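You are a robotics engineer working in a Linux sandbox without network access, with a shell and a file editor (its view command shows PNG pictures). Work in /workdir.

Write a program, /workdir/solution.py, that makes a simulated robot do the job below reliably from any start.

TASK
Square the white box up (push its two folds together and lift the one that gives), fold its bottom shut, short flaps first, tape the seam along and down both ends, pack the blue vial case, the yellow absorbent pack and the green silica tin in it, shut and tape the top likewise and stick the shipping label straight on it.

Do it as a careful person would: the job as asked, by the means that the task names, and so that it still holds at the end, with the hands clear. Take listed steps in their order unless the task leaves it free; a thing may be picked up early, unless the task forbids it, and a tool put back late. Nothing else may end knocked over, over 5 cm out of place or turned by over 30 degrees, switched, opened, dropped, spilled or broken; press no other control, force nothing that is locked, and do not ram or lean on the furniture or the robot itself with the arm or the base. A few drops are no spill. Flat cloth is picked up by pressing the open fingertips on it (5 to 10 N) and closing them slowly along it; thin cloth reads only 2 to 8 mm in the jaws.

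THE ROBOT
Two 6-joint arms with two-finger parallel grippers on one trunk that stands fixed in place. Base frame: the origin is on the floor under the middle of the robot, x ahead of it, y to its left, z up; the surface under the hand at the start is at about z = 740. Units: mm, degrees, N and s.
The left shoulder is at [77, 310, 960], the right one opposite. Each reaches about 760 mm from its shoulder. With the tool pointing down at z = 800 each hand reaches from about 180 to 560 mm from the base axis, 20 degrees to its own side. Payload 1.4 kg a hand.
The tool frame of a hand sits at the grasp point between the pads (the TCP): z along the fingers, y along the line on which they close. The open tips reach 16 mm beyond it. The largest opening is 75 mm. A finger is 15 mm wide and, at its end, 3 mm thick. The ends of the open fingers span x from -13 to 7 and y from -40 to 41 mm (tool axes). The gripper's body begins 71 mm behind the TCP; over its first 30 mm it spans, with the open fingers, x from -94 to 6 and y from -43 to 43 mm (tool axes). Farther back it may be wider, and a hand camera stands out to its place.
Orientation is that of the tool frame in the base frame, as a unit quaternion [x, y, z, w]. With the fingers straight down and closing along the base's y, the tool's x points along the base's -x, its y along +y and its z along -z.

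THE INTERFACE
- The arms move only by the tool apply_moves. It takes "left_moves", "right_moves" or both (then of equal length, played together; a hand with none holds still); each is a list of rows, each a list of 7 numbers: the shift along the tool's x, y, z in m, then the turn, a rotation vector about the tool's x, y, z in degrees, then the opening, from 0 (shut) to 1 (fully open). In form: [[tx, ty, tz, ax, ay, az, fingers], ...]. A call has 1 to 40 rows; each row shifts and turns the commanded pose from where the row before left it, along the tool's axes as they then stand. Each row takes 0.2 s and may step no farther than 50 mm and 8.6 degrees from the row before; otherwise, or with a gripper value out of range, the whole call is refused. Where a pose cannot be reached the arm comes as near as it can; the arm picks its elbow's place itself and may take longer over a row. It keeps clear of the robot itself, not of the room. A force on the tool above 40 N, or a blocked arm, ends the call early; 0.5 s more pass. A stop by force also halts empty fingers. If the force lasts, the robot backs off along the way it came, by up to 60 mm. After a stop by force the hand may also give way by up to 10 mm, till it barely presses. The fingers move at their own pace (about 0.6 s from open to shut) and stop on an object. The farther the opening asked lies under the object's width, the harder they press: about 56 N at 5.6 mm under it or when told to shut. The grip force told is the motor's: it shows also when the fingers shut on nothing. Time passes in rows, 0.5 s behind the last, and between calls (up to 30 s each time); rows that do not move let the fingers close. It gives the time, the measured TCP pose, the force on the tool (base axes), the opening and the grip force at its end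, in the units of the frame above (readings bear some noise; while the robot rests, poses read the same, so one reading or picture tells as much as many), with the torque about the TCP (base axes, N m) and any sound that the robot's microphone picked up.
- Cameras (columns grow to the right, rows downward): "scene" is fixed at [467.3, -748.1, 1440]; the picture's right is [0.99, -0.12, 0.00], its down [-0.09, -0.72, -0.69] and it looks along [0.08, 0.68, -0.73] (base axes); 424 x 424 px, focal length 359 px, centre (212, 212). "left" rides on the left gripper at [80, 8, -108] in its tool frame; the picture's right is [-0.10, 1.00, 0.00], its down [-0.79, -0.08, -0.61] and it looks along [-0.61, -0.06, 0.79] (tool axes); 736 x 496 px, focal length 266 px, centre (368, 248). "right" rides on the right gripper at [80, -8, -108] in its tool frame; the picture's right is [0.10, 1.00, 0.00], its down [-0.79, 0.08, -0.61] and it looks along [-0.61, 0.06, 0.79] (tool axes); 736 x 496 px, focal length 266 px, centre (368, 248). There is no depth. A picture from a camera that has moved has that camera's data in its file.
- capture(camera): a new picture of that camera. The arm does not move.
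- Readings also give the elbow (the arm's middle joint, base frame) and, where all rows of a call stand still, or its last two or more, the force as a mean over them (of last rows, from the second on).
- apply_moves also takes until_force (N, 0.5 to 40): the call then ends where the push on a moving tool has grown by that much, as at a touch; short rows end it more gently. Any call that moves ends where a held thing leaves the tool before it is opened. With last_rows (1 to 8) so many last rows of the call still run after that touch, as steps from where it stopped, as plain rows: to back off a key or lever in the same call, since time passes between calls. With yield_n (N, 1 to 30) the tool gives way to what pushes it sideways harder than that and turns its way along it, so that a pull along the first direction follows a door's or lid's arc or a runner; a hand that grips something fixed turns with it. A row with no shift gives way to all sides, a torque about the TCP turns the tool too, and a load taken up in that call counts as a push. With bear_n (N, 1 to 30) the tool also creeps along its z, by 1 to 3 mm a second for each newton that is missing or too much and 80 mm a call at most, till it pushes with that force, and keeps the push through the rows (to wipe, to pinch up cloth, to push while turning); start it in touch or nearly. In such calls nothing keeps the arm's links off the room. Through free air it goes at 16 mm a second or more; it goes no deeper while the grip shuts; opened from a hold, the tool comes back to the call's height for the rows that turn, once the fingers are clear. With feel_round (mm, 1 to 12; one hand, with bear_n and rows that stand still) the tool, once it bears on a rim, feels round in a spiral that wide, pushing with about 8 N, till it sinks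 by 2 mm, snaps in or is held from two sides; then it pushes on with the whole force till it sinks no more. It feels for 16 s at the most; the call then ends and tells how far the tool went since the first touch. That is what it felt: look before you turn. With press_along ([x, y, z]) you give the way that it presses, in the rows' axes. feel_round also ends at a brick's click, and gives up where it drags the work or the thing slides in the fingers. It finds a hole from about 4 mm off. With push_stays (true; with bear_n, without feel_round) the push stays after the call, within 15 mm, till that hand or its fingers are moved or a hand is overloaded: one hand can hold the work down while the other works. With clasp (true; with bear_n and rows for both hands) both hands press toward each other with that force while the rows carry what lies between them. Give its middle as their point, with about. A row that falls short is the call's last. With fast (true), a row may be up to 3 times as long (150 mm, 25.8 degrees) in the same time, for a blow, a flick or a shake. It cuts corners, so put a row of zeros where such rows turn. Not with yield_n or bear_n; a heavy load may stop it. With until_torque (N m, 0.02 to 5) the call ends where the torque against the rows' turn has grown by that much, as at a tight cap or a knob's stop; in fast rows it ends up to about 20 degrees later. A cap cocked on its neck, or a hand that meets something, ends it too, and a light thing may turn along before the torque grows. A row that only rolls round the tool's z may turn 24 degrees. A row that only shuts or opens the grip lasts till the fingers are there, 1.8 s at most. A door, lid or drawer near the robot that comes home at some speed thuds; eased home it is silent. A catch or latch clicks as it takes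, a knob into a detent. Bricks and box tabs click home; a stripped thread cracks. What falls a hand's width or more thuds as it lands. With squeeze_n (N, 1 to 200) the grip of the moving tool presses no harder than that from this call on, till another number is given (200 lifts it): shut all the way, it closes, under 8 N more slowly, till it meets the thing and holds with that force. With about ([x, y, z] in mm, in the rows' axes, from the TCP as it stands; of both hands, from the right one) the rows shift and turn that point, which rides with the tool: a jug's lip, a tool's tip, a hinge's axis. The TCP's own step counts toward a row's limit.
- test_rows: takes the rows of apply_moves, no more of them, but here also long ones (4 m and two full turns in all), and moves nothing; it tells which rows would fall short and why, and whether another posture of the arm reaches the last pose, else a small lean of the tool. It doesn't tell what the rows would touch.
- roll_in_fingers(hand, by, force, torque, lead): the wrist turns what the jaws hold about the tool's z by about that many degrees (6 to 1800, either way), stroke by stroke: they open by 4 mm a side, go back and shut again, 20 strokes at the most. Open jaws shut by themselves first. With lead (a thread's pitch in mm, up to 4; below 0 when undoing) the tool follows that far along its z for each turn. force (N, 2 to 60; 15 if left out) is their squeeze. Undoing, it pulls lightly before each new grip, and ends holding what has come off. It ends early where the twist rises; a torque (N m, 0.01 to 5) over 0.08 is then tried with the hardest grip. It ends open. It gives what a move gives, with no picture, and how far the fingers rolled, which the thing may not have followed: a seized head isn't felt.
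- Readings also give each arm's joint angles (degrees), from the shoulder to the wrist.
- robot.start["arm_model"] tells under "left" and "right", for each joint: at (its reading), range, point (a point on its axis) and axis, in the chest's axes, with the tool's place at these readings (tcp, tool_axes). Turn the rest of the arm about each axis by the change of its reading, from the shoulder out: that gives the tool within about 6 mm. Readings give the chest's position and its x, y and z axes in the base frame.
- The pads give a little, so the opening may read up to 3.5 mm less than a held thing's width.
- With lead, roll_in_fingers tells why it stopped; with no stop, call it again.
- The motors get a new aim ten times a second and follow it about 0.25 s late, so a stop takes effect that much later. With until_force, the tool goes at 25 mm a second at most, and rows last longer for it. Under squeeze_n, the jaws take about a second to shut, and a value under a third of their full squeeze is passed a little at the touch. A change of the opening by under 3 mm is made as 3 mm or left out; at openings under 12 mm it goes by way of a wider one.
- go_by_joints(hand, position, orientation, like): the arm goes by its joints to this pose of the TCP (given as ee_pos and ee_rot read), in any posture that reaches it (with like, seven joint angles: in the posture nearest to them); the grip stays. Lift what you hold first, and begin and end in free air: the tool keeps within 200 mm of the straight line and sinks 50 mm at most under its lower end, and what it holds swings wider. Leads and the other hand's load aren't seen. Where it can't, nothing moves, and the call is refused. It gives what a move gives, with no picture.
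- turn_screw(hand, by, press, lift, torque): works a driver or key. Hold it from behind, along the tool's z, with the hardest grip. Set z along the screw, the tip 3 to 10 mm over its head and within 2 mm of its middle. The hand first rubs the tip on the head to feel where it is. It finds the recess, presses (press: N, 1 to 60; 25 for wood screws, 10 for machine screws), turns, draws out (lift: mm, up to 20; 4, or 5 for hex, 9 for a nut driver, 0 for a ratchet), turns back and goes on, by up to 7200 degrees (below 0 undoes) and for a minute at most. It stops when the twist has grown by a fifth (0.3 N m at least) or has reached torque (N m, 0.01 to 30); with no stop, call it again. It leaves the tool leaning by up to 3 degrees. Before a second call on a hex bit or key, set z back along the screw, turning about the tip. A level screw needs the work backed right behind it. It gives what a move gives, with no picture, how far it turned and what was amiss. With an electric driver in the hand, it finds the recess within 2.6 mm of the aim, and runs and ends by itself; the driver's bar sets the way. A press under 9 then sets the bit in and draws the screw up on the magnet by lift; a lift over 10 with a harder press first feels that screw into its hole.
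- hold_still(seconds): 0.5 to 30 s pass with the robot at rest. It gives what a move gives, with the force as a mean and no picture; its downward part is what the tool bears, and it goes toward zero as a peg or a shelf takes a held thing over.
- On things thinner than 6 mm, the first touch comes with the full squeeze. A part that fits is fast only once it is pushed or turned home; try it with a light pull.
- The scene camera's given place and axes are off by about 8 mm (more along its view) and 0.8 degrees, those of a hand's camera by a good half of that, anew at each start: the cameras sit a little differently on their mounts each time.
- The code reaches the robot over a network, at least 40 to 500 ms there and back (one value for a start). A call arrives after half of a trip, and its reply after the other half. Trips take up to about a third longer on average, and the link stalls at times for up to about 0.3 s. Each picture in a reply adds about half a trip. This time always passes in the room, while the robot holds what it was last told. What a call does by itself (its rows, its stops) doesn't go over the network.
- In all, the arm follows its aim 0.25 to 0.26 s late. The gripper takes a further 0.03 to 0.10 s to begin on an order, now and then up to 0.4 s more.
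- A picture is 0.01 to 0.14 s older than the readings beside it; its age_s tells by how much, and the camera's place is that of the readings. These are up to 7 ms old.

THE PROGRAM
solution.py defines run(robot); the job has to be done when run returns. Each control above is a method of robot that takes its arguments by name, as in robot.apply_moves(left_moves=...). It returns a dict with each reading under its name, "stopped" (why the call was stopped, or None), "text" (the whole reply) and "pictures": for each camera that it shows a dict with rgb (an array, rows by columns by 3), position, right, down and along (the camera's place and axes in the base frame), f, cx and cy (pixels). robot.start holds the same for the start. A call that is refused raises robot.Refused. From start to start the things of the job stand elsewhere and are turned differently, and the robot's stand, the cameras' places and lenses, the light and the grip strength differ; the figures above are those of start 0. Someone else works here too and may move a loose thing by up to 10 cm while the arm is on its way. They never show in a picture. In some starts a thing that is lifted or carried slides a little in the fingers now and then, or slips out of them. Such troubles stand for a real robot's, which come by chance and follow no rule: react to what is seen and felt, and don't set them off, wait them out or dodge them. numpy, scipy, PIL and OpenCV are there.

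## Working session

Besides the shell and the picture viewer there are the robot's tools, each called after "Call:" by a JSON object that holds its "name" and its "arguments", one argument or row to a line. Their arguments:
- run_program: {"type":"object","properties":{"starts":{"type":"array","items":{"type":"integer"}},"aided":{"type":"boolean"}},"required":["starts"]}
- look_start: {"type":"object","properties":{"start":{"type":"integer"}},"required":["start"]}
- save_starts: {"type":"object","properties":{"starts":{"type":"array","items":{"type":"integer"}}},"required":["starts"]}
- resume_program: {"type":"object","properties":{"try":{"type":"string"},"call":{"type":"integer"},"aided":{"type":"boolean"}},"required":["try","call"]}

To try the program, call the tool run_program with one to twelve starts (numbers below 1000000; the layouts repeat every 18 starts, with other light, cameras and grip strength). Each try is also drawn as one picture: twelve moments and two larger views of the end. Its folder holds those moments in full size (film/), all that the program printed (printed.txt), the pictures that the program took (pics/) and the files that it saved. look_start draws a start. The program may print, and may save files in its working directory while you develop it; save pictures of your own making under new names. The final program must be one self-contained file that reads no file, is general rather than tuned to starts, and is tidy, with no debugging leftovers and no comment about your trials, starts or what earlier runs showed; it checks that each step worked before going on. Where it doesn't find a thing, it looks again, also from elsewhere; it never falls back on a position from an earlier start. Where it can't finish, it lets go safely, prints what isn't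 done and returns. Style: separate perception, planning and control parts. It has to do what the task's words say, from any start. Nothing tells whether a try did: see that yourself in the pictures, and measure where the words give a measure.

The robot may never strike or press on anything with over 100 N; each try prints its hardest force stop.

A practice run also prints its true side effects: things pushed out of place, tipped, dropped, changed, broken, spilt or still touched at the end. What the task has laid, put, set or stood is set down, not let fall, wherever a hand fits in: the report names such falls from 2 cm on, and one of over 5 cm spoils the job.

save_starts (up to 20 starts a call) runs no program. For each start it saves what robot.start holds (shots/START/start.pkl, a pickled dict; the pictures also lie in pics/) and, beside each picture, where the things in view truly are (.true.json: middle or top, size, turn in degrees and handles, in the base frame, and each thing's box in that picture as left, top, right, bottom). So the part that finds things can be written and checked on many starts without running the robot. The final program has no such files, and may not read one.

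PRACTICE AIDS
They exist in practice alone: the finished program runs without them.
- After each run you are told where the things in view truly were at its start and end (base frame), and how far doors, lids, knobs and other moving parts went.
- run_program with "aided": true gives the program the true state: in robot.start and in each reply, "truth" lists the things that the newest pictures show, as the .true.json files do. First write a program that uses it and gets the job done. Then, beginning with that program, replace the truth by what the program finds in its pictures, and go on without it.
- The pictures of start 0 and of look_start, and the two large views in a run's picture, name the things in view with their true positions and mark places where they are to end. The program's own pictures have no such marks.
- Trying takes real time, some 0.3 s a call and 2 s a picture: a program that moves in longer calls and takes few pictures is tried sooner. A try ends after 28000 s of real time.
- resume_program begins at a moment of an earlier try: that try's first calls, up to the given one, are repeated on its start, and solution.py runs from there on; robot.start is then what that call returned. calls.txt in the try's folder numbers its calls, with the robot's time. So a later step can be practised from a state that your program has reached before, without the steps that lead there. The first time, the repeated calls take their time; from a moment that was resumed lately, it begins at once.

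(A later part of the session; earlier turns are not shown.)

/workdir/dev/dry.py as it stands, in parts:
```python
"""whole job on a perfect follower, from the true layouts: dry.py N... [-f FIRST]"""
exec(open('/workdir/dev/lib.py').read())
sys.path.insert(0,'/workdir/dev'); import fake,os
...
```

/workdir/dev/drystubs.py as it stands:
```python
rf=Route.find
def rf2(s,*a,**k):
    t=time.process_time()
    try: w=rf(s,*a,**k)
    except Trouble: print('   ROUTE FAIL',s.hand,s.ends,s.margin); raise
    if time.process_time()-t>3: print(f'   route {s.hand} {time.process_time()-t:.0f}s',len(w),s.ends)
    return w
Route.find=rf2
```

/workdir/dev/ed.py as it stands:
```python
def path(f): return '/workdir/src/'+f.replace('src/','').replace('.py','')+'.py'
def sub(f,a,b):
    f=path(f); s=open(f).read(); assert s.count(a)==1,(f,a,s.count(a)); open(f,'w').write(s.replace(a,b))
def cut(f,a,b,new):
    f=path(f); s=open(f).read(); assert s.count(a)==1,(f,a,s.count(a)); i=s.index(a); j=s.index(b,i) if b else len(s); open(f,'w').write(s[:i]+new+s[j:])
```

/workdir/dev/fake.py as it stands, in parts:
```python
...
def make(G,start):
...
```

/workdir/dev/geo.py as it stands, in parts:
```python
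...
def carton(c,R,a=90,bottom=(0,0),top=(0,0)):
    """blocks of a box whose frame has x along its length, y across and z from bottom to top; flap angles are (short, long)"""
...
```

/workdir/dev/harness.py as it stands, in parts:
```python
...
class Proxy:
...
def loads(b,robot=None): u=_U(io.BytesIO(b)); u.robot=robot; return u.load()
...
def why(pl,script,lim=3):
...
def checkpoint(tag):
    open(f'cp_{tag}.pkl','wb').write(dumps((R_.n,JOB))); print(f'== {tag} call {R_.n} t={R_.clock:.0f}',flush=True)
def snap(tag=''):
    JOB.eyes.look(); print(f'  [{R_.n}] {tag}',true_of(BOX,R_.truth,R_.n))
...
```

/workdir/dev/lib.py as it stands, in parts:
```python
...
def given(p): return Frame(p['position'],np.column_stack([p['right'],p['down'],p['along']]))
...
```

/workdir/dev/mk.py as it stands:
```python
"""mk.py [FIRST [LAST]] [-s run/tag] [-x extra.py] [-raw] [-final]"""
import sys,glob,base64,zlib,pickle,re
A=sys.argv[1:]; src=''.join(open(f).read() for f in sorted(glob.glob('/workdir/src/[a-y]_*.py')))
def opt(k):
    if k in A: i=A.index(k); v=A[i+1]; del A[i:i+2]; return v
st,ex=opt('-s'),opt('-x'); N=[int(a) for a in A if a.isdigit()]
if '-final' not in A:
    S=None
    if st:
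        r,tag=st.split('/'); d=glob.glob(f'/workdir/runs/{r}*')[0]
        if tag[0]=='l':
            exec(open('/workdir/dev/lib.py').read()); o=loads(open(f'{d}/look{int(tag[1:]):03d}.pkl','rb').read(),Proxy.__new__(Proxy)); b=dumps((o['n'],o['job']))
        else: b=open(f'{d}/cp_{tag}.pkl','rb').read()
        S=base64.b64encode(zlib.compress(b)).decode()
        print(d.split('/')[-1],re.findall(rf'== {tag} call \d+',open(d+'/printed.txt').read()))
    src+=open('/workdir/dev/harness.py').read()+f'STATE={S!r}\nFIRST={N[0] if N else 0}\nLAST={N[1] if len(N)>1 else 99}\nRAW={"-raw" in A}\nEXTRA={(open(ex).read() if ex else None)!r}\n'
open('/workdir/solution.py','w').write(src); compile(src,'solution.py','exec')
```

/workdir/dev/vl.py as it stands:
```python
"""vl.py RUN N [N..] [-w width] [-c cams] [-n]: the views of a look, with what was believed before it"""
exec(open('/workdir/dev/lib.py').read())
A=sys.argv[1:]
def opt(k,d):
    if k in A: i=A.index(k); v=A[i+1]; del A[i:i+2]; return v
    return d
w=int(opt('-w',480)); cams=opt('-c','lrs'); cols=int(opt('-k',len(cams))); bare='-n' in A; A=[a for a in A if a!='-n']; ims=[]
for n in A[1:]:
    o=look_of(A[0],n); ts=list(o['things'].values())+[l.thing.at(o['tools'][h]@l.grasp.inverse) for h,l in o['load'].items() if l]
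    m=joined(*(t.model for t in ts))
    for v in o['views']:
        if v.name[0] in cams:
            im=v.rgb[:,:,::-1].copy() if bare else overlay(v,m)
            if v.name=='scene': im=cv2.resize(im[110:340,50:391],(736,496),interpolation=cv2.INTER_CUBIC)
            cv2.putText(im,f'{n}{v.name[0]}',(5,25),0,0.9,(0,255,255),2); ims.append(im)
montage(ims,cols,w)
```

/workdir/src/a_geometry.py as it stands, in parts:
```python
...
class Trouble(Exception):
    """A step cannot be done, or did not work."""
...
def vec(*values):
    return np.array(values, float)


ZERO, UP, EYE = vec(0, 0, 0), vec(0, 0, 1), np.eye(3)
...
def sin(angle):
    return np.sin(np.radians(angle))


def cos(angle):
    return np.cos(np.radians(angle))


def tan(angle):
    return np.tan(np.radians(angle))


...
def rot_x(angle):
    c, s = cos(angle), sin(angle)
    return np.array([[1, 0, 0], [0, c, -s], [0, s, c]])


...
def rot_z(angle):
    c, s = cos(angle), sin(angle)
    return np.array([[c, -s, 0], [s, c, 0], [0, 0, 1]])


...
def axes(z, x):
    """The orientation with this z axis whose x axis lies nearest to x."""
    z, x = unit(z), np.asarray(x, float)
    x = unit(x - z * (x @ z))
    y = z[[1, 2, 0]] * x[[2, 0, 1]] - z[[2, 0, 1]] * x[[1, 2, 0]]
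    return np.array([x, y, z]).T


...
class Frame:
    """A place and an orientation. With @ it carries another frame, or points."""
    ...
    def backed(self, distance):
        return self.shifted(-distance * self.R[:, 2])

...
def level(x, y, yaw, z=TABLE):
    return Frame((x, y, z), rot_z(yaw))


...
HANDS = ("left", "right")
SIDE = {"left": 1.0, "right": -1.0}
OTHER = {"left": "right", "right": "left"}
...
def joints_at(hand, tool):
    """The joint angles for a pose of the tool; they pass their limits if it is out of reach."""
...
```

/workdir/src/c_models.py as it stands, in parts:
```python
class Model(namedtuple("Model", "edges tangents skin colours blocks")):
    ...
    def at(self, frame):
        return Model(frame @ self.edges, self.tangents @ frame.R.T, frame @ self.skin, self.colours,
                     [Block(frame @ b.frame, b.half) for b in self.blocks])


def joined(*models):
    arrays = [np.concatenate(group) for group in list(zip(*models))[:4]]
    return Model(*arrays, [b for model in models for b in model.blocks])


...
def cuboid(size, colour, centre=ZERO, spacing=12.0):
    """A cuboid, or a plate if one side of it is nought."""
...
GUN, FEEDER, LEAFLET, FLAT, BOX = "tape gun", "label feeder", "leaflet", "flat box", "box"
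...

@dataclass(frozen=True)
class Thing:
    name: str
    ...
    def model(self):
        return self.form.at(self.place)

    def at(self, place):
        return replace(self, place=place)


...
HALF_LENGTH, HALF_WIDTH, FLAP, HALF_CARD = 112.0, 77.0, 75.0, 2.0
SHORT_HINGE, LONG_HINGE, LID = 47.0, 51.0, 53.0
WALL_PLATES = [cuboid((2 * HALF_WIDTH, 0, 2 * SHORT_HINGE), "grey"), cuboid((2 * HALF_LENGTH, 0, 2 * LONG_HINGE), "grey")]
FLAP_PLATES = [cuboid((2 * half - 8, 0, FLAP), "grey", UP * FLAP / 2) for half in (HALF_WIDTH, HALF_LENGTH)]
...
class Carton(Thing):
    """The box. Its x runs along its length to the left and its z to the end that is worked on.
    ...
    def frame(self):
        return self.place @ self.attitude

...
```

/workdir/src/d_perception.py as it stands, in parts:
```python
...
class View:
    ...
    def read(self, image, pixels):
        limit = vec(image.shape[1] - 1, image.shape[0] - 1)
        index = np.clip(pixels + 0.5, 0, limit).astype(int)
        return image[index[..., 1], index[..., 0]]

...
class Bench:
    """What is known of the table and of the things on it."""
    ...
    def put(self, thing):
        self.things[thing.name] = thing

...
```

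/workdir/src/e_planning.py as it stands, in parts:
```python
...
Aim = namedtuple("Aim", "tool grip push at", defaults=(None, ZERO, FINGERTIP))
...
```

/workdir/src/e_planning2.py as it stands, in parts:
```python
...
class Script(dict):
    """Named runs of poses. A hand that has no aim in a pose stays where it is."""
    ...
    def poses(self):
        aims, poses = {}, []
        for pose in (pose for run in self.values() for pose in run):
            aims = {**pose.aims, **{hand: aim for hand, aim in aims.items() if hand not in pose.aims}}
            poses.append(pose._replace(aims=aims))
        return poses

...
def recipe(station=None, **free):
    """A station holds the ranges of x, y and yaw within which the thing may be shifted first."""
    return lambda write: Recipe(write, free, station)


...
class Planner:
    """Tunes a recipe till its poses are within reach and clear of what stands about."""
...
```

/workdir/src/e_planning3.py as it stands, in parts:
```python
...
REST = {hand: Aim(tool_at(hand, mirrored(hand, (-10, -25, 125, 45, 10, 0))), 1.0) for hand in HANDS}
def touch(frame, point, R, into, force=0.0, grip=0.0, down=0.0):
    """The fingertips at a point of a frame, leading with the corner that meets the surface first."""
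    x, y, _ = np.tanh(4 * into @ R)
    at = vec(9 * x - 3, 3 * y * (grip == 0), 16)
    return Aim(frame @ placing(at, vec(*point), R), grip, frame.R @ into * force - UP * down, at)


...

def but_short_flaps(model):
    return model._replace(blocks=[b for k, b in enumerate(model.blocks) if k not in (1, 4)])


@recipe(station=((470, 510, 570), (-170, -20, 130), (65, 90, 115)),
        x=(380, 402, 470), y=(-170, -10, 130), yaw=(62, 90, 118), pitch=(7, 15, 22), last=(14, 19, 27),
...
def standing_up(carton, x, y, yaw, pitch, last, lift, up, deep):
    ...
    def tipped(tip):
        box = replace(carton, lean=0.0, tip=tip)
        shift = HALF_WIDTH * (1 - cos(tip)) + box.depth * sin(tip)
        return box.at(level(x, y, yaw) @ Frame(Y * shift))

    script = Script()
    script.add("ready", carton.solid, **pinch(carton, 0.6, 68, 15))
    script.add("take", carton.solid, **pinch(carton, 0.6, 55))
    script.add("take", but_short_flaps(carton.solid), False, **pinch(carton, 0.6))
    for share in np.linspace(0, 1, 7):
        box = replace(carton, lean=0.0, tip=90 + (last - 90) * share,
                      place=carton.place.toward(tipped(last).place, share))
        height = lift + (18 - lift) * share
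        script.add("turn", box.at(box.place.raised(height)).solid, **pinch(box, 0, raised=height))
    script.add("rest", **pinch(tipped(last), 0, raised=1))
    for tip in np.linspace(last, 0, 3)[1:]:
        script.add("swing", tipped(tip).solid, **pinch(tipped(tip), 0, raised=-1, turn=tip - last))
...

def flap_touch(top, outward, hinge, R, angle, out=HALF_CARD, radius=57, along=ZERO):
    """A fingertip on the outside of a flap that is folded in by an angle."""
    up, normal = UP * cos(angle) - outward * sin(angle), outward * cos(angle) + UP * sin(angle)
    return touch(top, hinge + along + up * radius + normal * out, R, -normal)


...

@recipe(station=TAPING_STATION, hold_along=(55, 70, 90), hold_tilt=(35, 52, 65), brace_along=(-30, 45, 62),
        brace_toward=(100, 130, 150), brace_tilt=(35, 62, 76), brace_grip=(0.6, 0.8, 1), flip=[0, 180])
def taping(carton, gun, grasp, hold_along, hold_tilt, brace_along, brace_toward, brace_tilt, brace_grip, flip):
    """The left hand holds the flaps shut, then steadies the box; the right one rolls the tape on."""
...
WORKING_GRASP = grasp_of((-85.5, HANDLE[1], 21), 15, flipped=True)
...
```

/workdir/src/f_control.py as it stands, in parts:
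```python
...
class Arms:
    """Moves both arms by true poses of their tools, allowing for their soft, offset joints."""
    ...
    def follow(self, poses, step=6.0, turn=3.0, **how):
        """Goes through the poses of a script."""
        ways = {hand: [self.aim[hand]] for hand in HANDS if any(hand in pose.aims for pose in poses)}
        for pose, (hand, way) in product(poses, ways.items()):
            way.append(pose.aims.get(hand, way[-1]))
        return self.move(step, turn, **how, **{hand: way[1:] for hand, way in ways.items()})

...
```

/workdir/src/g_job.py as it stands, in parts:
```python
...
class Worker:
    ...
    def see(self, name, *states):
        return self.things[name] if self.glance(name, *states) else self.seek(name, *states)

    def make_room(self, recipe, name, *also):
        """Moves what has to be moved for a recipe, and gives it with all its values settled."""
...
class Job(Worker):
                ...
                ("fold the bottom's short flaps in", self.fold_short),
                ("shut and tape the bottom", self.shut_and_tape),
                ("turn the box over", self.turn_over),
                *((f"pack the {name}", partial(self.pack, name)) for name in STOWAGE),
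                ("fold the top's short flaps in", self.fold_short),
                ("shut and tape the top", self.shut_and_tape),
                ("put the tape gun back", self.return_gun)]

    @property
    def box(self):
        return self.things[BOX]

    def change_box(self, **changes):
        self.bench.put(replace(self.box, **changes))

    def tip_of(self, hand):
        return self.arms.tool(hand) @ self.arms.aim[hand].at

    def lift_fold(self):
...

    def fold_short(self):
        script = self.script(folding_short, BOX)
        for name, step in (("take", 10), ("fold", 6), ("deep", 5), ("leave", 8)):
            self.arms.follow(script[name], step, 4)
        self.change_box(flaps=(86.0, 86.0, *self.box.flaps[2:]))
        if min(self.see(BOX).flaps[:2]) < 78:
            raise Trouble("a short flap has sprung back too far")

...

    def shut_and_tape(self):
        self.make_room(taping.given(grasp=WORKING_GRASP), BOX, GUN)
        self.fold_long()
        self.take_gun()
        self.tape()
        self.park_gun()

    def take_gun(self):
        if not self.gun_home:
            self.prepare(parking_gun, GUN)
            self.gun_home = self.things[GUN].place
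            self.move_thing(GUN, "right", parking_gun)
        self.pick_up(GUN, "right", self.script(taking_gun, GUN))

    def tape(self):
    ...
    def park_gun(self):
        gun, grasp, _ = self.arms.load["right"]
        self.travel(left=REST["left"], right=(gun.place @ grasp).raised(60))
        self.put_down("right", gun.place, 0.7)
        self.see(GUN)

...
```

```bash
cd /workdir && export OMP_NUM_THREADS=1 && tail -7 runs/073_start4/moves.txt | cut -c1-260; python dev/vl.py 073 169 173 177 -w 400
```

```text
164 prepare 1r | l at [563 4 1022] off [1.9 -2.1 2.4] 1d ask [0 0 0] push [0 0 1] F [-3 1 -2] w 0.0 | r at [403 -146 1015] off [-0.7 1.8 2.3] 0d ask [0 0 0] push [1 2 -1] F [-2 -1 -1] w 0.0
165 <module> 10r | l at [542 -16 974] off [0.4 -1.4 -0.5] 1d ask [0 0 0] push [1 1 1] F [5 -1 1] w 0.0 | r at [429 -126 945] off [-3.1 3.7 1.8] 0d ask [0 0 0] push [0 -1 1] F [-4 0 -1] w 0.0
166 <module> 10r | l at [510 -47 955] off [19.8 4.9 8.9] 5d ask [0 0 0] push [-4 -3 -1] F [7 3 3] w 0.0
170 <module> 11r | l at [500 -57 914] off [37.1 6.9 32.3] 10d ask [0 0 0] push [-4 -9 -8] F [6 8 9] w 0.0
174 <module> 17r | r at [465 -129 970] off [-22.7 -4.7 -5.7] 6d ask [0 0 0] push [9 9 -6] F [-11 -9 4] w 0.0
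178 <module> 18r | l at [501 -56 902] off [8.9 -2.5 14.4] 3d ask [0 0 0] push [1 -4 -4] F [1 1 4] w 0.0 | r at [488 -106 902] off [-2.2 2.8 2.4] 0d ask [0 0 0] push [1 1 -1] F [0 0 1] w 0.0
182 <module> 15r | l at [521 -36 998] off [2.5 0.1 -0.6] 0d ask [0 0 0] push [0 1 1] F [-1 0 -2] w 0.0 | r at [468 -125 998] off [-0.2 1.4 -0.4] 1d ask [0 0 0] push [-1 -1 2] F [2 1 0] w 0.0
```

View /workdir/v/a.png

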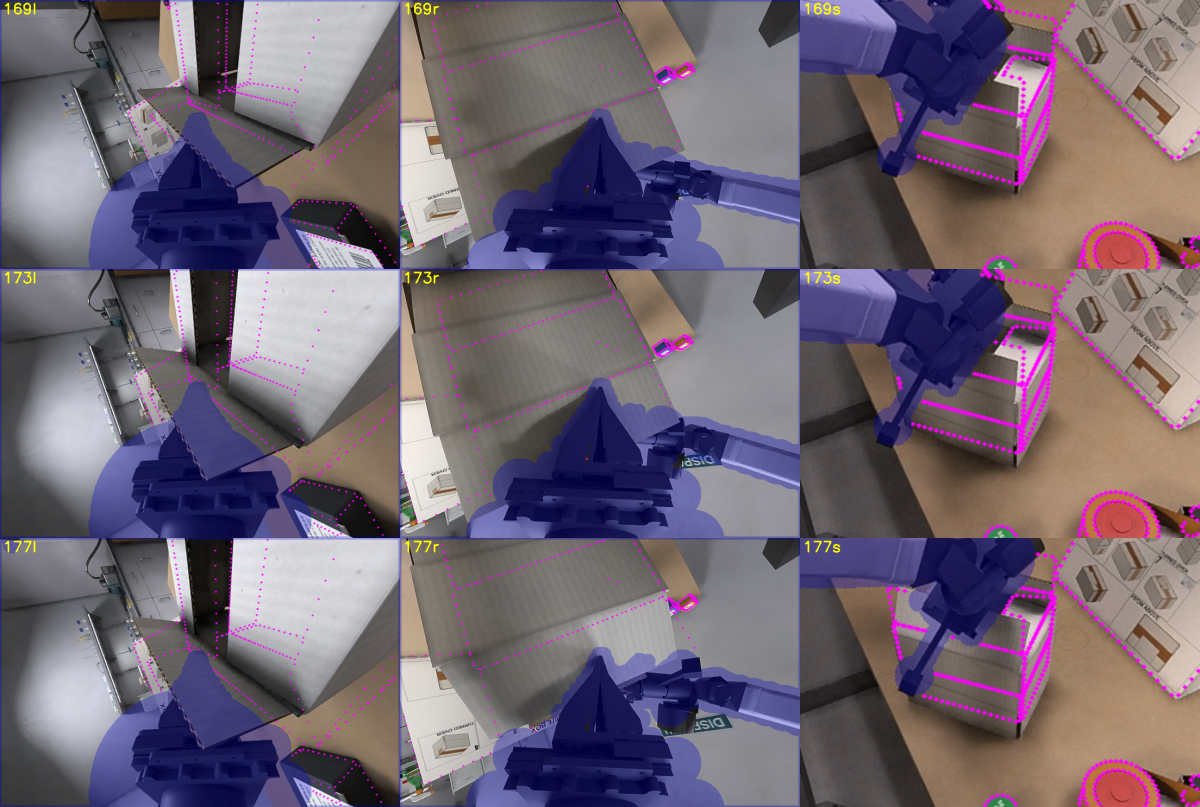

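```bash
cd /workdir && export OMP_NUM_THREADS=1 && cat > dev/t.py <<'EOF'
from ed import *
cut('c_models','WALL_PLATES = ','@dataclass(frozen=True)\nclass Carton','''# The flaps of one end, and the walls that they hang on, are numbered left, right, near, far.
SHORT_FLAPS, LONG_FLAPS = (0, 1), (2, 3)
HINGE_HEIGHT = (SHORT_HINGE, SHORT_HINGE, LONG_HINGE, LONG_HINGE)
HALF_HINGE = (HALF_WIDTH, HALF_WIDTH, HALF_LENGTH, HALF_LENGTH)
WALL_PLATES = [cuboid((2 * half, 0, 2 * height), "grey") for half, height in zip(HALF_HINGE, HINGE_HEIGHT)]
FLAP_PLATES = [cuboid((2 * half - 8, 0, FLAP), "grey", UP * FLAP / 2) for half in HALF_HINGE]
UPRIGHT, SHUT = (0.0, 0.0, 0.0, 0.0), (90.0, 90.0, 90.0, 90.0)


def walls(lean):
    """The frames in the middle of the walls, each with its y outward."""
    across = vec(sin(lean), cos(lean), 0) * HALF_WIDTH
    return (Frame((HALF_LENGTH, 0, 0), rot_z(-90 - lean)), Frame((-HALF_LENGTH, 0, 0), rot_z(90 - lean)),
            Frame(across), Frame(-across, rot_z(180)))


@lru_cache(maxsize=256)
def carton_form(lean, flaps, bottom_shut):
    parts = []
    for k, wall in enumerate(walls(lean)):
        parts += [WALL_PLATES[k].at(wall), FLAP_PLATES[k].at(wall @ Frame(UP * HINGE_HEIGHT[k], rot_x(flaps[k]))),
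                  FLAP_PLATES[k].at(wall @ Frame(-UP * HINGE_HEIGHT[k], rot_x(180 - 90 * bottom_shut)))]
    return joined(*parts)


''')
sub('c_models','''    @property
    def form(self):
        return carton_form''','''    def hinge(self, flap, angle):
        """The frame on the hinge of a flap that is folded in by an angle, with z along the flap and y outward."""
        return self.frame @ walls(self.lean)[flap] @ Frame(UP * HINGE_HEIGHT[flap], rot_x(angle))

    def folded(self, angle, *flaps):
        return replace(self, flaps=tuple(float(angle) if k in flaps else old for k, old in enumerate(self.flaps)))

    def without(self, *flaps):
        """The model with no bulk where these flaps are."""
        return self.model._replace(blocks=[b for k, b in enumerate(self.model.blocks) if k % 3 != 1 or k // 3 not in flaps])

    @property
    def form(self):
        return carton_form''')
cut('e_planning3','def but_short_flaps','@recipe(station=((470','')
sub('e_planning3','but_short_flaps(carton.solid), False','carton.without(*SHORT_FLAPS), False')
cut('e_planning3','def flap_touch','@recipe(station=TAPING_STATION, hold_along','''FOLDING_STATION = ((380, 425, 470), (-170, -10, 130), (62, 90, 118))
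TAPING_STATION = ((420, 490, 540), (-170, -60, 60), (118, 134, 152))
# A flap that has been folded by some angle springs back to about this share of it.
KEPT = 0.48


def bending(carton, hand, flap, angle, along, pitch, deep, flipped):
    """A hand pinches a flap and turns it about its hinge. Pushed instead, the light box would slide or shear."""
    toward = 1 if flap in (1, 2) else -1
    pointing = vec(-toward * sin(pitch), 0, -cos(pitch))
    grasp = Frame((toward * along, 0, FLAP - deep), axes(pointing, (1 - 2 * flipped) * np.cross(pointing, Y)))
    script, start, end = Script(), carton.flaps[flap], KEPT * angle

    def add(name, angle, grip, back=0, **other):
        box = carton.folded(angle, flap)
        script.add(name, box.model if back else box.without(flap), False,
                   **{hand: Aim((box.hinge(flap, angle) @ grasp).backed(back), grip)}, **other)

    add("ready", start, 0.6, 70, **{OTHER[hand]: REST[OTHER[hand]]})
    add("take", start, 0.6)
    for step in (*np.linspace(start, angle, 5), (angle + end) / 2, end):
        add("bend", step, 0.0)
    add("bend", end, 0.5)
    add("leave", end, 0.5, 70)
    script.result = carton.folded(end, flap)
    return script


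bending_short = recipe(FOLDING_STATION, angle=(36, 44, 50), along=(-50, 0, 50), pitch=(0, 15, 40), deep=(18, 24, 28),
                       flipped=[False, True])(bending)
bending_long = recipe(TAPING_STATION, along=(78, 88, 92), pitch=(30, 55, 75), deep=(16, 20, 28),
                      flipped=[False, True])(bending)


@recipe(station=FOLDING_STATION, forward=(2, 8, 16), near=(-25, -8, 20))
def folding_short(carton, forward, near):
    """Each short flap, already bent, is pushed deep into the box, so that it springs back to about level."""
    script, square = Script(), replace(carton, lean=0.0)

    def add(name, hands, angle, tilt=32, force=4, out=HALF_CARD, radius=57):
        def aim(side, flap):
            hinge, R = square.hinge(flap, angle), axes((-side * tan(tilt), -tan(forward), -1), side * X)
            return touch(hinge, (-side * near, out, radius), hinge.R.T @ carton.frame.R @ R, -Y, force)
        script.add(name, carton.without(*SHORT_FLAPS),
                   **{hand: aim(SIDE[hand], HANDS.index(hand)) for hand in hands})

    add("ready", HANDS, 0, force=0, out=28, radius=105)
    add("fold", HANDS, 0, force=0, out=15)
    for angle, force in ((20, 0), (45, 3), (70, 4), (100, 4), (130, 4)):
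        add("fold", HANDS, angle, force=force)
    for hand, (angle, tilt) in product(HANDS, ((145, 20), (160, 8), (170, 7), (160, 8), (145, 20), (130, 35))):
        add("deep", [hand], angle, tilt, force=2)
    for angle in (100, 60):
        add("leave", HANDS, angle, force=0)
    add("leave", HANDS, 30, force=0, radius=110)
    return script


''')
cut('g_job','    def fold_short(self):','    def shut_and_tape','''    def bend(self, recipe, hand, flap):
        script = self.script(recipe.given(hand=hand, flap=flap), BOX)
        self.arms.follow(script["take"], 10)
        self.arms.follow(script["bend"], 6, 4, squeeze=25)
        self.bench.put(script.result)
        self.arms.follow(script["leave"], 12)

    def fold_short(self):
        self.make_room(folding_short, BOX)
        for hand, flap in zip(HANDS, SHORT_FLAPS):
            self.bend(bending_short, hand, flap)
        script = self.script(folding_short, BOX)
        for name, step in (("fold", 6), ("deep", 5), ("leave", 8)):
            self.arms.follow(script[name], step, 4)
        self.bench.put(self.box.folded(84, *SHORT_FLAPS))
        if min(self.see(BOX).flaps[:2]) < 70:
            raise Trouble("a short flap has sprung back too far")

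    def fold_long(self):
        for flap in LONG_FLAPS:
            self.bend(bending_long.given(angle=80), "left", flap)
        if min(self.see(BOX).flaps[2:]) < 28:
            raise Trouble("a long flap has sprung back too far")

''')
EOF
PYTHONPATH=dev python dev/t.py && cat > dev/x1.py <<'EOF'
job=JOB
job.fold_short(); checkpoint('s')
job.make_room(taping.given(grasp=WORKING_GRASP), BOX, GUN)
checkpoint('a')
job.fold_long(); checkpoint('b')
EOF
python dev/mk.py 4 4 -s 070/3 -x dev/x1.py; cat dev/lib.py | head -40; cat dev/fake.py
```

```text
070_start4 ['== 3 call 136']
import pickle,glob,time,sys
for f in sorted(glob.glob('/workdir/src/[a-y]_*.py')): exec(compile(open(f).read(),f,'exec'))
exec(open('/workdir/dev/harness.py').read())
np.set_printoptions(precision=1,suppress=True,linewidth=200)
def given(p): return Frame(p['position'],np.column_stack([p['right'],p['down'],p['along']]))
def mkview(p,white=np.ones(3)):
    c=p['cam']; robot=balls(*(arm_shape(h,p['q'][h],p['w'][h]/75) for h in HANDS))
    return View(c,p,given(p) if c=='scene' else tool_at(c,p['q'][c])@camera_mount(c),robot,white)
def truth_of(log):
    T={}
    for p in log:
        t=p['truth'] or []; t=t['things'] if isinstance(t,dict) else t
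        for x in t: T[x['name']]=x
    return T
def true_frames(T):
    o={}
    for n,k,d in ((CASE,CASE,0),(PACK,PACK,0),(TIN,TIN,0),(GUN,'red tape gun',0),(FEEDER,'label feeder',90)):
        if k in T: o[n]=level(*T[k]['centre'][:2],T[k]['yaw']+d)
    if GUN in o: o[GUN]=o[GUN]@Frame((37.5,8.5,0))
    if 'white box' in T: o[FLAT]=level(*T['white box']['centre'][:2],T['white box']['yaw']+90)@Frame((0,-75,0))
    if 'box leaflet' in T: o[LEAFLET]=level(*T['box leaflet']['centre'][:2],T['box leaflet']['yaw']+90)@Frame((-96.5,0,0))
    return o
def overlay(view,model,blocks=(),scale=1):
    im=cv2.resize(view.rgb[:,:,::-1],None,fx=scale,fy=scale,interpolation=cv2.INTER_CUBIC); m=cv2.resize(view.free,im.shape[1::-1])==0; im[m]=(im[m]*0.7+[60,0,0]).astype(np.uint8)
    s=view.shows(model.edges,[*model.blocks,*blocks]); u=(view.project(model.edges[s])[0]+.5)*scale-.5
    for x in u: cv2.circle(im,tuple((x*16).astype(int).tolist()),20,(255,0,255),-1,cv2.LINE_AA,4)
    return im
def montage(ims,cols,w=None,name='a'):
    if w: ims=[cv2.resize(i,(w,int(i.shape[0]*w/i.shape[1])),interpolation=cv2.INTER_AREA) for i in ims]
    H=max(i.shape[0] for i in ims); W=max(i.shape[1] for i in ims); ims=[cv2.copyMakeBorder(i,0,H-i.shape[0],0,W-i.shape[1],0) for i in ims]; ims+=[ims[0]*0]*(-len(ims)%cols)
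    cv2.imwrite(f'/workdir/v/{name}.png',np.vstack([np.hstack(ims[i:i+cols]) for i in range(0,len(ims),cols)]))
def diff(a,b,period=360): return np.r_[(a.p-b.p)[:2],wrap(a.yaw-b.yaw,period)]

def look_of(r,n):
    o=loads(open(glob.glob(f'/workdir/runs/{r}*/look{int(n):03d}.pkl')[0],'rb').read()); vs=[]
    for name,p,cam,free,white in o['views']:
        v=View(name,{**p,'rgb':cv2.imdecode(p['rgb'],1)},cam,None,white); v.free=cv2.imdecode(free,0); vs.append(v)
    b=Bench(); b.near,b.right,b.left=o['bench']; b.things.update(o['things']); o['views'],o['bench']=vs,b; return o
# a perfect follower, to catch unreachable poses and code errors
import pickle,numpy as np
def make(G,start):
    Frame,tool_at,joints_at,HANDS,SIDE,rot=(G[k] for k in 'Frame tool_at joints_at HANDS SIDE rot'.split())
    class Fake:
        class Refused(Exception): pass
        def __init__(s):
            s.floor={h:0 for h in HANDS}; s.t=0; s.calls=0; s.P={}; s.w={h:75 for h in HANDS}
            for h in HANDS:
                j=start[h+'_joint angles']; k=-SIDE[h]; s.P[h]=tool_at(h,np.array([k*j[0],j[1],j[3],j[4],k*(j[5]-90),k*j[6]]))
            s.start=s.rd()
        def rd(s):
            o={'clock':round(s.t,1),'stopped':None,'pictures':start.get('pictures')}; s.calls+=1
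            for h,t in s.P.items():
                q=joints_at(h,t); k=-SIDE[h]
                o.update({h+'_grip_width':s.w[h],h+'_gripper_force':0,h+'_force':[0,0,0],h+'_joint angles':[k*q[0],q[1],0,q[2],q[3],k*q[4]+90,k*q[5]]})
            return o
        def apply_moves(s,**k):
            for h in HANDS:
                for r in k.get(h+'_moves',[]):
                    if np.linalg.norm(r[:3])>0.05 or np.linalg.norm(r[3:6])>8.6: print('ROW TOO LONG',h,np.round(r,3))
                    s.P[h]=s.P[h]@Frame(np.array(r[:3])*1000,rot(np.array(r[3:6]))); s.w[h]=max(r[6]*75,s.floor[h])
            s.t+=0.5+0.2*max(len(k.get(h+'_moves',[])) for h in HANDS); return s.rd()
        def go_by_joints(s,**k): return s.rd()
        def hold_still(s,seconds): return s.rd()
        def capture(s,camera): return {'pictures':{camera:start['pictures'][camera]}}
    return Fake()
```

```bash
cd /workdir && export OMP_NUM_THREADS=1 && cat > dev/dryx.py <<'EOF'
"""run extra code from a checkpoint on a perfect follower: dryx.py RUN/TAG file"""
exec(open('/workdir/dev/dry.py').read().split('for n in sys.argv')[0])
r,t=sys.argv[1].split('/'); fk=fake.make(globals(),start); R_=Proxy(fk)
R_.n,JOB=loads(open(glob.glob(f'/workdir/runs/{r}*/cp_{t}.pkl')[0],'rb').read(),R_); fk.P=dict(JOB.arms.told); job=JOB
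exec(open('/workdir/'+sys.argv[2]).read())
EOF
python dev/dryx.py 070/3 dev/x1.py
```

```text
 folding_short  w0.2 0s  
   here (394,-24,94) marg1@take1=24 body1@bend6=14 fing1@bend6=7
 bending ->(425,68,75) w0.3 1s  
 shifting  w0.0 1s  
 bending  w0.3 0s  
   here (425,68,75) marg1@bend6=18 body1@bend6=13 fing1@bend9=5 arms@bend6=4
 bending ->(432,23,110) w0.3 1s  
 shifting  w1.4 1s  
 bending  w0.3 0s  
   here (432,23,110) marg2@ready0=4
 folding_short ->(425,-10,90) w0.2 2s  
 shifting  w0.6 0s  
 folding_short  w0.2 0s  
== s call 166 t=83
   here (425,-10,90) marg1@finish24=116 marg2@leave29=84 arms@cut26=33 held@finish19=35 trunk/0@finish25=16
 taping ->(501,-92,133) w4.0 11s  arms@brace12=3 held@finish20=4
 shifting  w0.0 1s  
 taping  w3.8 0s  arms@brace12=3 held@finish20=4
== a call 171 t=98
 bending  w4.7 2s  fing1@bend6=5
   here (501,-92,133) body1@bend6=6 fing1@bend6=8
 bending ->(504,-92,136) w5.2 3s  fing1@bend6=5
 shifting  w0.5 1s  
 bending  w4.8 2s  fing1@bend6=5
== b call 186 t=141
```

```bash
cd /workdir && export OMP_NUM_THREADS=1 && cat > dev/t.py <<'EOF'
exec(open('/workdir/dev/lib.py').read())
b=Bench(); b.near,b.right,b.left=300,-600,700
box=Carton(BOX,level(400,-20,90)); b.put(box); pl=Planner(b,box)
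for fl in (False,True):
  for pitch in (10,20,30,40):
    for along in (0,25,45):
      s=bending_short(box,hand='left',flap=0,angle=38,along=along,pitch=pitch,flipped=fl,deep=22)
      print(fl,pitch,along,[joints_at('left',s.poses[k].aims['left'].tool).round().astype(int).tolist() for k in (1,6)],why(pl,s))
EOF
python dev/t.py
```

```text
False 10 0 [[-38, 13, 96, 63, -6, 143], [-52, 46, 58, 102, -31, 125]] marg1@take1=30 body1@bend6=12 fing1@bend6=9
False 10 25 [[-41, 8, 101, 63, -6, 140], [-54, 42, 65, 100, -30, 122]] marg1@take1=28 body1@bend6=12 fing1@bend5=8
False 10 45 [[-43, 5, 105, 63, -7, 137], [-57, 39, 69, 99, -29, 120]] marg1@take1=26 body1@bend6=13 fing1@bend6=10
False 20 0 [[-41, 7, 107, 51, -13, 141], [-54, 38, 73, 88, -38, 127]] marg1@take1=29 body1@bend6=14 fing1@bend9=10
False 20 25 [[-44, 3, 111, 51, -14, 138], [-57, 35, 78, 88, -37, 123]] marg1@take1=27 body1@bend6=15 fing1@bend5=9
False 20 45 [[-47, 0, 114, 52, -14, 135], [-59, 33, 82, 89, -36, 120]] marg1@take1=24 body1@bend6=11 fing1@bend3=10
False 30 0 [[-44, 2, 117, 38, -20, 141], [-55, 31, 87, 74, -46, 130]] marg1@take1=29 body1@bend5=17 fing1@bend7=8
False 30 25 [[-47, -1, 120, 39, -21, 137], [-58, 29, 91, 76, -45, 126]] marg1@take1=26 body1@bend6=16 fing1@bend6=8
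False 30 45 [[-50, -4, 123, 41, -23, 134], [-61, 28, 93, 78, -44, 122]] marg1@take1=23 body1@bend6=10 fing1@bend9=8
False 40 0 [[-46, -1, 126, 24, -28, 141], [-57, 25, 100, 58, -53, 136]] marg1@take1=29 body1@bend6=12 fing1@bend3=5
False 40 25 [[-50, -4, 129, 26, -30, 138], [-60, 24, 103, 62, -52, 130]] marg1@take1=26 body1@bend6=14 fing1@bend4=10
False 40 45 [[-53, -6, 131, 29, -31, 134], [-63, 23, 104, 65, -52, 126]] marg1@take1=23 fing1@bend5=10
True 10 0 [[-30, 29, 70, 72, -5, -30], [-44, 78, -8, 131, -34, -47]] marg1@bend6=46
True 10 25 [[-32, 24, 78, 70, -5, -32], [-46, 71, 6, 125, -33, -50]] marg1@bend6=41
True 10 45 [[-34, 20, 83, 68, -6, -34], [-48, 61, 26, 116, -32, -52]] marg1@bend6=33
True 20 0 [[-33, 20, 83, 59, -11, -31], [-47, 61, 25, 108, -40, -45]] marg1@bend6=27
True 20 25 [[-35, 16, 89, 58, -11, -33], [-49, 52, 42, 101, -40, -48]] marg1@bend6=21
True 20 45 [[-37, 12, 94, 58, -12, -35], [-51, 48, 50, 99, -39, -50]] marg1@bend6=19 body1@bend6=11 fing1@bend6=6
True 30 0 [[-35, 13, 95, 47, -17, -31], [-49, 46, 55, 86, -47, -42]] marg1@bend6=8
True 30 25 [[-38, 8, 100, 47, -18, -34], [-52, 42, 62, 86, -46, -45]] marg1@bend6=8 body1@bend6=11
True 30 45 [[-40, 5, 104, 47, -19, -36], [-54, 39, 66, 86, -46, -48]] marg1@bend6=8 body1@bend6=11 fing1@bend6=8
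True 40 0 [[-38, 6, 107, 34, -23, -31], [-52, 36, 73, 68, -53, -36]] 
True 40 25 [[-41, 2, 111, 35, -25, -33], [-54, 33, 77, 70, -53, -40]] body1@bend6=14 fing1@bend6=5
True 40 45 [[-43, -1, 114, 36, -26, -36], [-57, 31, 80, 72, -53, -44]] body1@bend6=12 fing1@bend6=8
```

```bash
cd /workdir && export OMP_NUM_THREADS=1 && cat > dev/t.py <<'EOF'
from ed import *
sub('e_planning3','(1 - 2 * flipped) * np.cross(pointing, Y))','(1 - 2 * flipped) * toward * np.cross(pointing, Y))')
sub('e_planning3','''angle=(36, 44, 50), along=(-50, 0, 50), pitch=(0, 15, 40), deep=(18, 24, 28),
                       flipped=[False, True])''','''angle=(36, 42, 50), along=(-45, -10, 25), pitch=(22, 40, 55), deep=(16, 20, 26),
                       flipped=[False])''')
EOF
PYTHONPATH=dev python dev/t.py; python dev/dryx.py 070/3 dev/x1.py; python dev/mk.py 4 4 -s 070/3 -x dev/x1.py
```

```text
 folding_short  w0.2 0s  
 bending  w0.1 0s  
 bending  w0.3 0s  
 folding_short  w0.2 0s  
== s call 151 t=47
   here (394,-24,94) marg1@finish24=79 marg2@leave29=54 arms@leave27=28 held@cut26=31 trunk/0@finish25=15
 taping ->(501,-92,133) w4.0 11s  arms@brace12=3 held@finish20=4
 shifting  w1.4 1s  
 taping  w3.8 1s  arms@brace12=3 held@finish20=4
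== a call 156 t=61
 bending  w4.7 3s  fing1@bend6=5
   here (501,-92,133) body1@bend6=6 fing1@bend6=8
 bending ->(494,-110,135) w5.2 3s  fing1@bend6=5
 shifting  w0.3 0s  
 bending  w5.1 2s  fing1@bend6=5
== b call 171 t=104
070_start4 ['== 3 call 136']
```

```bash
cd /workdir && export OMP_NUM_THREADS=1 && cat > dev/t.py <<'EOF'
from ed import *
sub('e_planning3','recipe(TAPING_STATION, along=(78, 88, 92), pitch=(30, 55, 75), deep=(16, 20, 28),','recipe(angle=(72, 82, 84), along=(78, 88, 92), pitch=(30, 55, 75), deep=(16, 20, 28),')
sub('g_job','bending_long.given(angle=80)','bending_long')
EOF
PYTHONPATH=dev python dev/t.py; python dev/dryx.py 070/3 dev/x1.py | tail -4; python dev/mk.py 4 4 -s 070/3 -x dev/x1.py
```

```text
== a call 156 t=61
 bending  w1.2 1s  
 bending  w0.4 1s  
== b call 166 t=90
070_start4 ['== 3 call 136']
```

Call:
{"name": "resume_program", "arguments": {
  "try": "070_start4",
  "call": 136,
  "aided": true
}}

```text
start 4: the program ran to its end; ended at 405 s after 57 calls; force stops 0; side effects: none; picture: runs/074_start4/film.png
truly, at the start (base frame, mm): white box middle [495.0, -25.0, 742.0], turned -90.0 degrees; blue vial case middle [490.0, 277.0, 759.0], turned 91.0 degrees; white box inside top [450.0, -25.0, 818.0], turned -90.0 degrees; yellow absorbent pack middle [490.0, 149.0, 755.0], turned -100.0 degrees; green silica tin middle [400.0, -365.0, 758.0], turned -90.0 degrees; shipping label middle [615.0, 240.0, 815.0], turned -90.0 degrees; white box back bottom flap middle [406.0, -175.0, 751.0], turned to 0.0 degrees (shut 90.0, open 0.0); white box right bottom flap middle [410.0, -210.0, 744.0], turned to -0.0 degrees (shut 90.0, open 0.0); white box front bottom flap middle [406.0, -25.0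, 742.0], turned to 0.0 degrees (shut 90.0, open 0.0); white box left bottom flap middle [410.0, 10.0, 748.0], turned to 0.0 degrees (shut 90.0, open 0.0); white box back wall middle [495.0, -175.0, 751.0], turned to 178.0 degrees (shut 90.0, open 0.0); white box left wall middle [495.0, 10.0, 748.0], turned to 2.0 degrees (shut 90.0, open 0.0); white box right wall middle [495.0, -210.0, 744.0], turned to 2.0 degrees (shut 90.0, open 0.0); label feeder middle [641.0, 240.0, 777.0], turned -90.0 degrees; white box left top flap middle [580.0, 10.0, 748.0], turned to 0.0 degrees (shut 90.0, open 0.0); white box back top flap middle [584.0, -175.0, 751.0], turned to 0.0 degrees (shut 90.0, open 0.0)
truly, at the end (base frame, mm): white box middle [437.0, -143.0, 866.0], turned -49.0 degrees; blue vial case middle [440.0, 450.0, 759.0], turned 92.0 degrees; yellow absorbent pack middle [382.0, 564.0, 755.0], turned -84.0 degrees; green silica tin middle [400.0, -365.0, 758.0], turned -90.0 degrees; shipping label middle [615.0, 240.0, 815.0], turned -90.0 degrees; white box left bottom flap middle [446.0, -39.0, 915.0], turned to 87.2 degrees (shut 90.0, open 0.0); white box left wall middle [422.0, -9.0, 866.0], turned to 88.5 degrees (shut 90.0, open 0.0); white box back bottom flap middle [539.0, -58.0, 949.0], turned to 33.3 degrees (shut 90.0, open 0.0); white box front bottom flap middle [453.0, -129.0, 949.0], turned to 34.0 degrees (shut 90.0, open 0.0); white box back wall middle [554.0, -44.0, 866.0], turned to 91.5 degrees (shut 90.0, open 0.0); white box left top flap middle [422.0, -9.0, 782.0], turned to 0.0 degrees (shut 90.0, open 0.0); white box right bottom flap middle [545.0, -148.0, 915.0], turned to 87.1 degrees (shut 90.0, open 0.0); white box front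 top flap middle [438.0, -142.0, 778.0], turned to 2.0 degrees (shut 90.0, open 0.0); white box right wall middle [569.0, -177.0, 866.0], turned to 88.5 degrees (shut 90.0, open 0.0); white box right top flap middle [569.0, -177.0, 782.0], turned to -0.0 degrees (shut 90.0, open 0.0); label feeder middle [641.0, 240.0, 777.0], turned -90.0 degrees
truly, parts that move: white box back bottom flap turns from 90 (shut) to 0 (open) degrees: 0 at the start, -1.2 to 33.3 on the way, 33.3 at the end; white box right bottom flap turns from 90 (shut) to 0 (open) degrees: -0 at the start, -0 to 134.3 on the way, 87.1 at the end; white box front bottom flap turns from 90 (shut) to 0 (open) degrees: 0 at the start, -1 to 34.4 on the way, 34 at the end; white box left bottom flap turns from 90 (shut) to 0 (open) degrees: 0 at the start, 0 to 136.7 on the way, 87.2 at the end; white box back wall turns from 90 (shut) to 0 (open) degrees: 178 at the start, 90.8 to 178 on the way, 91.5 at the end; white box left wall turns from 90 (shut) to 0 (open) degrees: 2 at the start, 2 to 89.2 on the way, 88.5 at the end; white box right wall turns from 90 (shut) to 0 (open) degrees: 2 at the start, 2 to 89.2 on the way, 88.5 at the end; white box left top flap turns from 90 (shut) to 0 (open) degrees: 0 at the start, 0 to 0 on the way, 0 at the end
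 folding_short  w0.2 0s  
 bending  w0.1 0s  
  [140] box (394,-20,95) tip0 lean1 [0,0,0,0] T (393,-26,93) z866 tip180 wall89 ft3 1s
 bending  w0.2 0s  
  [148] box (399,-29,94) tip0 lean1 [9,0,0,0] T (397,-30,93) z866 tip180 wall88 lb16 1s
 folding_short  w0.2 0s  
  [156] box (398,-25,97) tip0 lean3 [13,16,0,0] T (396,-28,94) z866 tip180 wall87 lb16 rb16 1s
  [163] box (398,-24,95) tip0 lean2 [80,83,0,0] T (396,-28,94) z866 tip180 wall87 lb85 rb88 1s
== s call 163 t=332
 taping ->(501,-92,133) w4.0 8s  arms@brace12=3 held@finish20=4
 shifting  w1.0 1s  
  [167] box (401,-27,95) tip0 lean1 [108,103,0,0] T (396,-28,94) z866 tip180 wall87 lb85 rb88 1s
  [174] box (500,-87,134) tip0 lean3 [136,103,0,0] T (496,-92,132) z866 tip180 wall87 lb85 rb88 1s
 taping  w3.8 0s  arms@brace12=3 held@finish20=4
== a call 174 t=360
 bending  w0.9 0s  
  [178] box (500,-85,133) tip0 lean3 [164,87,0,0] T (496,-92,132) z866 tip180 wall87 lb85 rb88 1s
 bending  w3.2 1s  fing1@bend6=3
  [186] box (500,-85,132) tip0 lean3 [181,87,32,0] T (496,-92,131) z866 tip180 wall88 lb88 fb34 rb86 2s
  [193] box (500,-87,131) tip0 lean1 [182,86,32,33] T (496,-94,131) z866 tip180 wall88 lb87 fb34 rb87 bb33 2s
== b call 193 t=405
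== 4 call 193 t=405
```

```bash
cd /workdir && export OMP_NUM_THREADS=1 && cat > dev/t.py <<'EOF'
from ed import *
sub('e_planning3','''KEPT = 0.48
''','''KEPT = 0.42
# The way along each flap's hinge to the robot, for a short flap, or to the left, for a long one.
TOWARD = (-1, 1, 1, -1)
''')
sub('e_planning3','''    toward = 1 if flap in (1, 2) else -1
''','''    toward = TOWARD[flap]
''')
cut('e_planning3','@recipe(station=FOLDING_STATION, forward','@recipe(station=TAPING_STATION, hold_along','''def on_flap(carton, flap, R, along, angle, force=0, out=HALF_CARD, radius=57):
    """A fingertip on the outside of a flap, with the tool's axes given in those of the box."""
    hinge = replace(carton, lean=0.0).hinge(flap, angle)
    return touch(hinge, (TOWARD[flap] * along, out, radius), hinge.R.T @ carton.frame.R @ R, -Y, force)


@recipe(station=FOLDING_STATION, forward=(2, 8, 16), near=(-25, -8, 20))
def folding_short(carton, forward, near):
    """Each short flap, already bent, is pushed deep into the box, so that it springs back to about level."""
    def add(name, hands, angle, tilt=32, **how):
        script.add(name, carton.without(*SHORT_FLAPS), **{hand: on_flap(
            carton, HANDS.index(hand), axes((-SIDE[hand] * tan(tilt), -tan(forward), -1), SIDE[hand] * X),
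            near, angle, **how) for hand in hands})

    script = Script()
    add("ready", HANDS, 0, out=28, radius=105)
    add("fold", HANDS, 0, out=15)
    for angle, force in ((20, 0), (45, 3), (70, 4), (100, 4), (130, 4)):
        add("fold", HANDS, angle, force=force)
    for hand, (angle, tilt) in product(HANDS, ((145, 20), (160, 8), (170, 7), (160, 8), (145, 20), (130, 35))):
        add("fold", [hand], angle, tilt, force=2)
    for angle, radius in ((100, 57), (60, 57), (30, 110)):
        add("leave", HANDS, angle, radius=radius)
    script.result = carton.folded(85, *SHORT_FLAPS)
    return script


@recipe(right_along=(-40, -15, 40), right_slant=(-0.1, 0.3, 0.9), right_tilt=(15, 30, 50),
        left_along=(-10, 15, 50), left_slant=(0, 0.15, 0.6), left_tilt=(35, 52, 68))
def folding_long(carton, right_along, right_slant, right_tilt, left_along, left_slant, left_tilt):
    """Both long flaps, already bent, are pushed a little past level."""
    right, left = (right_slant, -sin(right_tilt), -cos(right_tilt)), (-sin(left_tilt), left_slant, -cos(left_tilt))

    def add(name, angle, **how):
        script.add(name, carton.folded(min(max(angle, 35), 90), *LONG_FLAPS).solid,
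                   right=on_flap(carton, 2, axes(right, Y), right_along, angle, **how),
                   left=on_flap(carton, 3, axes(left, Y), left_along, angle, **how))

    script = Script()
    add("ready", 15, out=20, radius=105)
    for angle, force in ((15, 0), (35, 0), (55, 4), (75, 8), (90, 10), (106, 12)):
        add("fold", angle, force=force)
    for angle, force in ((80, 4), (45, 0)):
        add("leave", angle, force=force)
    add("leave", 15, out=20, radius=105)
    script.result = carton.folded(46, *LONG_FLAPS)
    return script


''')
cut('g_job','    def fold_short(self):','    def shut_and_tape','''    def push_flaps(self, recipe):
        script = self.script(recipe, BOX)
        self.arms.follow(script["fold"], 6, 4)
        self.bench.put(script.result)
        self.arms.follow(script["leave"], 10, 4)
        return self.see(BOX).flaps

    def fold_short(self):
        self.make_room(folding_short, BOX)
        for hand, flap in zip(HANDS, SHORT_FLAPS):
            self.bend(bending_short, hand, flap)
        if min(self.push_flaps(folding_short)[:2]) < 70:
            raise Trouble("a short flap has sprung back too far")
        self.bench.put(self.box.folded(90, *SHORT_FLAPS))

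    def fold_long(self):
        for flap in LONG_FLAPS:
            self.bend(bending_long, "left", flap)
        if min(self.push_flaps(folding_long)[2:]) < 36:
            raise Trouble("a long flap has sprung back too far")

''')
EOF
PYTHONPATH=dev python dev/t.py; cat > dev/x1.py <<'EOF'
job=JOB
job.bench.put(job.box.folded(90,0,1))
job.push_flaps(folding_long); checkpoint('c')
job.take_gun(); checkpoint('d')
_f=Arms.follow
def _f2(s,poses,*a,**k):
    r=_f(s,poses,*a,**k); fn=sys._getframe(1).f_code.co_name
    if fn in ('tape',): snap(fn)
    return r
Arms.follow=_f2
job.tape(); checkpoint('e')
job.park_gun()
EOF
python dev/dryx.py 074/b dev/x1.py; python dev/mk.py 4 4 -s 074/b -x dev/x1.py
```

```text
 FAIL folding_long (500,-87,131) fing1@fold6=9 fing2@fold6=8
074_start4 ['== b call 193']Traceback (most recent call last):
  File "/workdir/dev/dryx.py", line 5, in <module>
    exec(open('/workdir/'+sys.argv[2]).read())
    ~~~~^^^^^^^^^^^^^^^^^^^^^^^^^^^^^^^^^^^^^^
  File "<string>", line 3, in <module>
  File "/workdir/src/g_job.py", line 234, in push_flaps
    script = self.script(recipe, BOX)
  File "/workdir/src/g_job.py", line 87, in script
    return self.prepare(recipe, name)(self.things[name])
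           ~~~~~~~~~~~~^^^^^^^^^^^^^^
  File "/workdir/src/g_job.py", line 75, in prepare
    settled = self.make_room(recipe, *names)
  File "/workdir/src/g_job.py", line 62, in make_room
    plan = Planner(self.bench, *(self.things[one] for one in (name, *also))).plan(recipe)
  File "<string>", line 74, in plan2
  File "/workdir/src/e_planning2.py", line 102, in plan
    raise Trouble(f"there is no room to work on the {self.thing.name}")
Trouble: there is no room to work on the box
```

```bash
cd /workdir && export OMP_NUM_THREADS=1 && cat > dev/t.py <<'EOF'
from ed import *
sub('e_planning3','carton.folded(min(max(angle, 35), 90), *LONG_FLAPS).solid,','carton.folded(max(angle, 35), *LONG_FLAPS).without(*SHORT_FLAPS),')
EOF
PYTHONPATH=dev python dev/t.py; python dev/dryx.py 074/b dev/x1.py 2>&1 | tail -12; python dev/mk.py 4 4 -s 074/b -x dev/x1.py
```

```text
 folding_long  w0.0 0s  
== c call 197 t=17
 parking_gun  w0.0 0s  
 parking_gun  w0.0 0s  
 taking_gun  w0.0 0s  
== d call 213 t=47
 taping  w2.9 5s  
== e call 225 t=116
074_start4 ['== b call 193']
```

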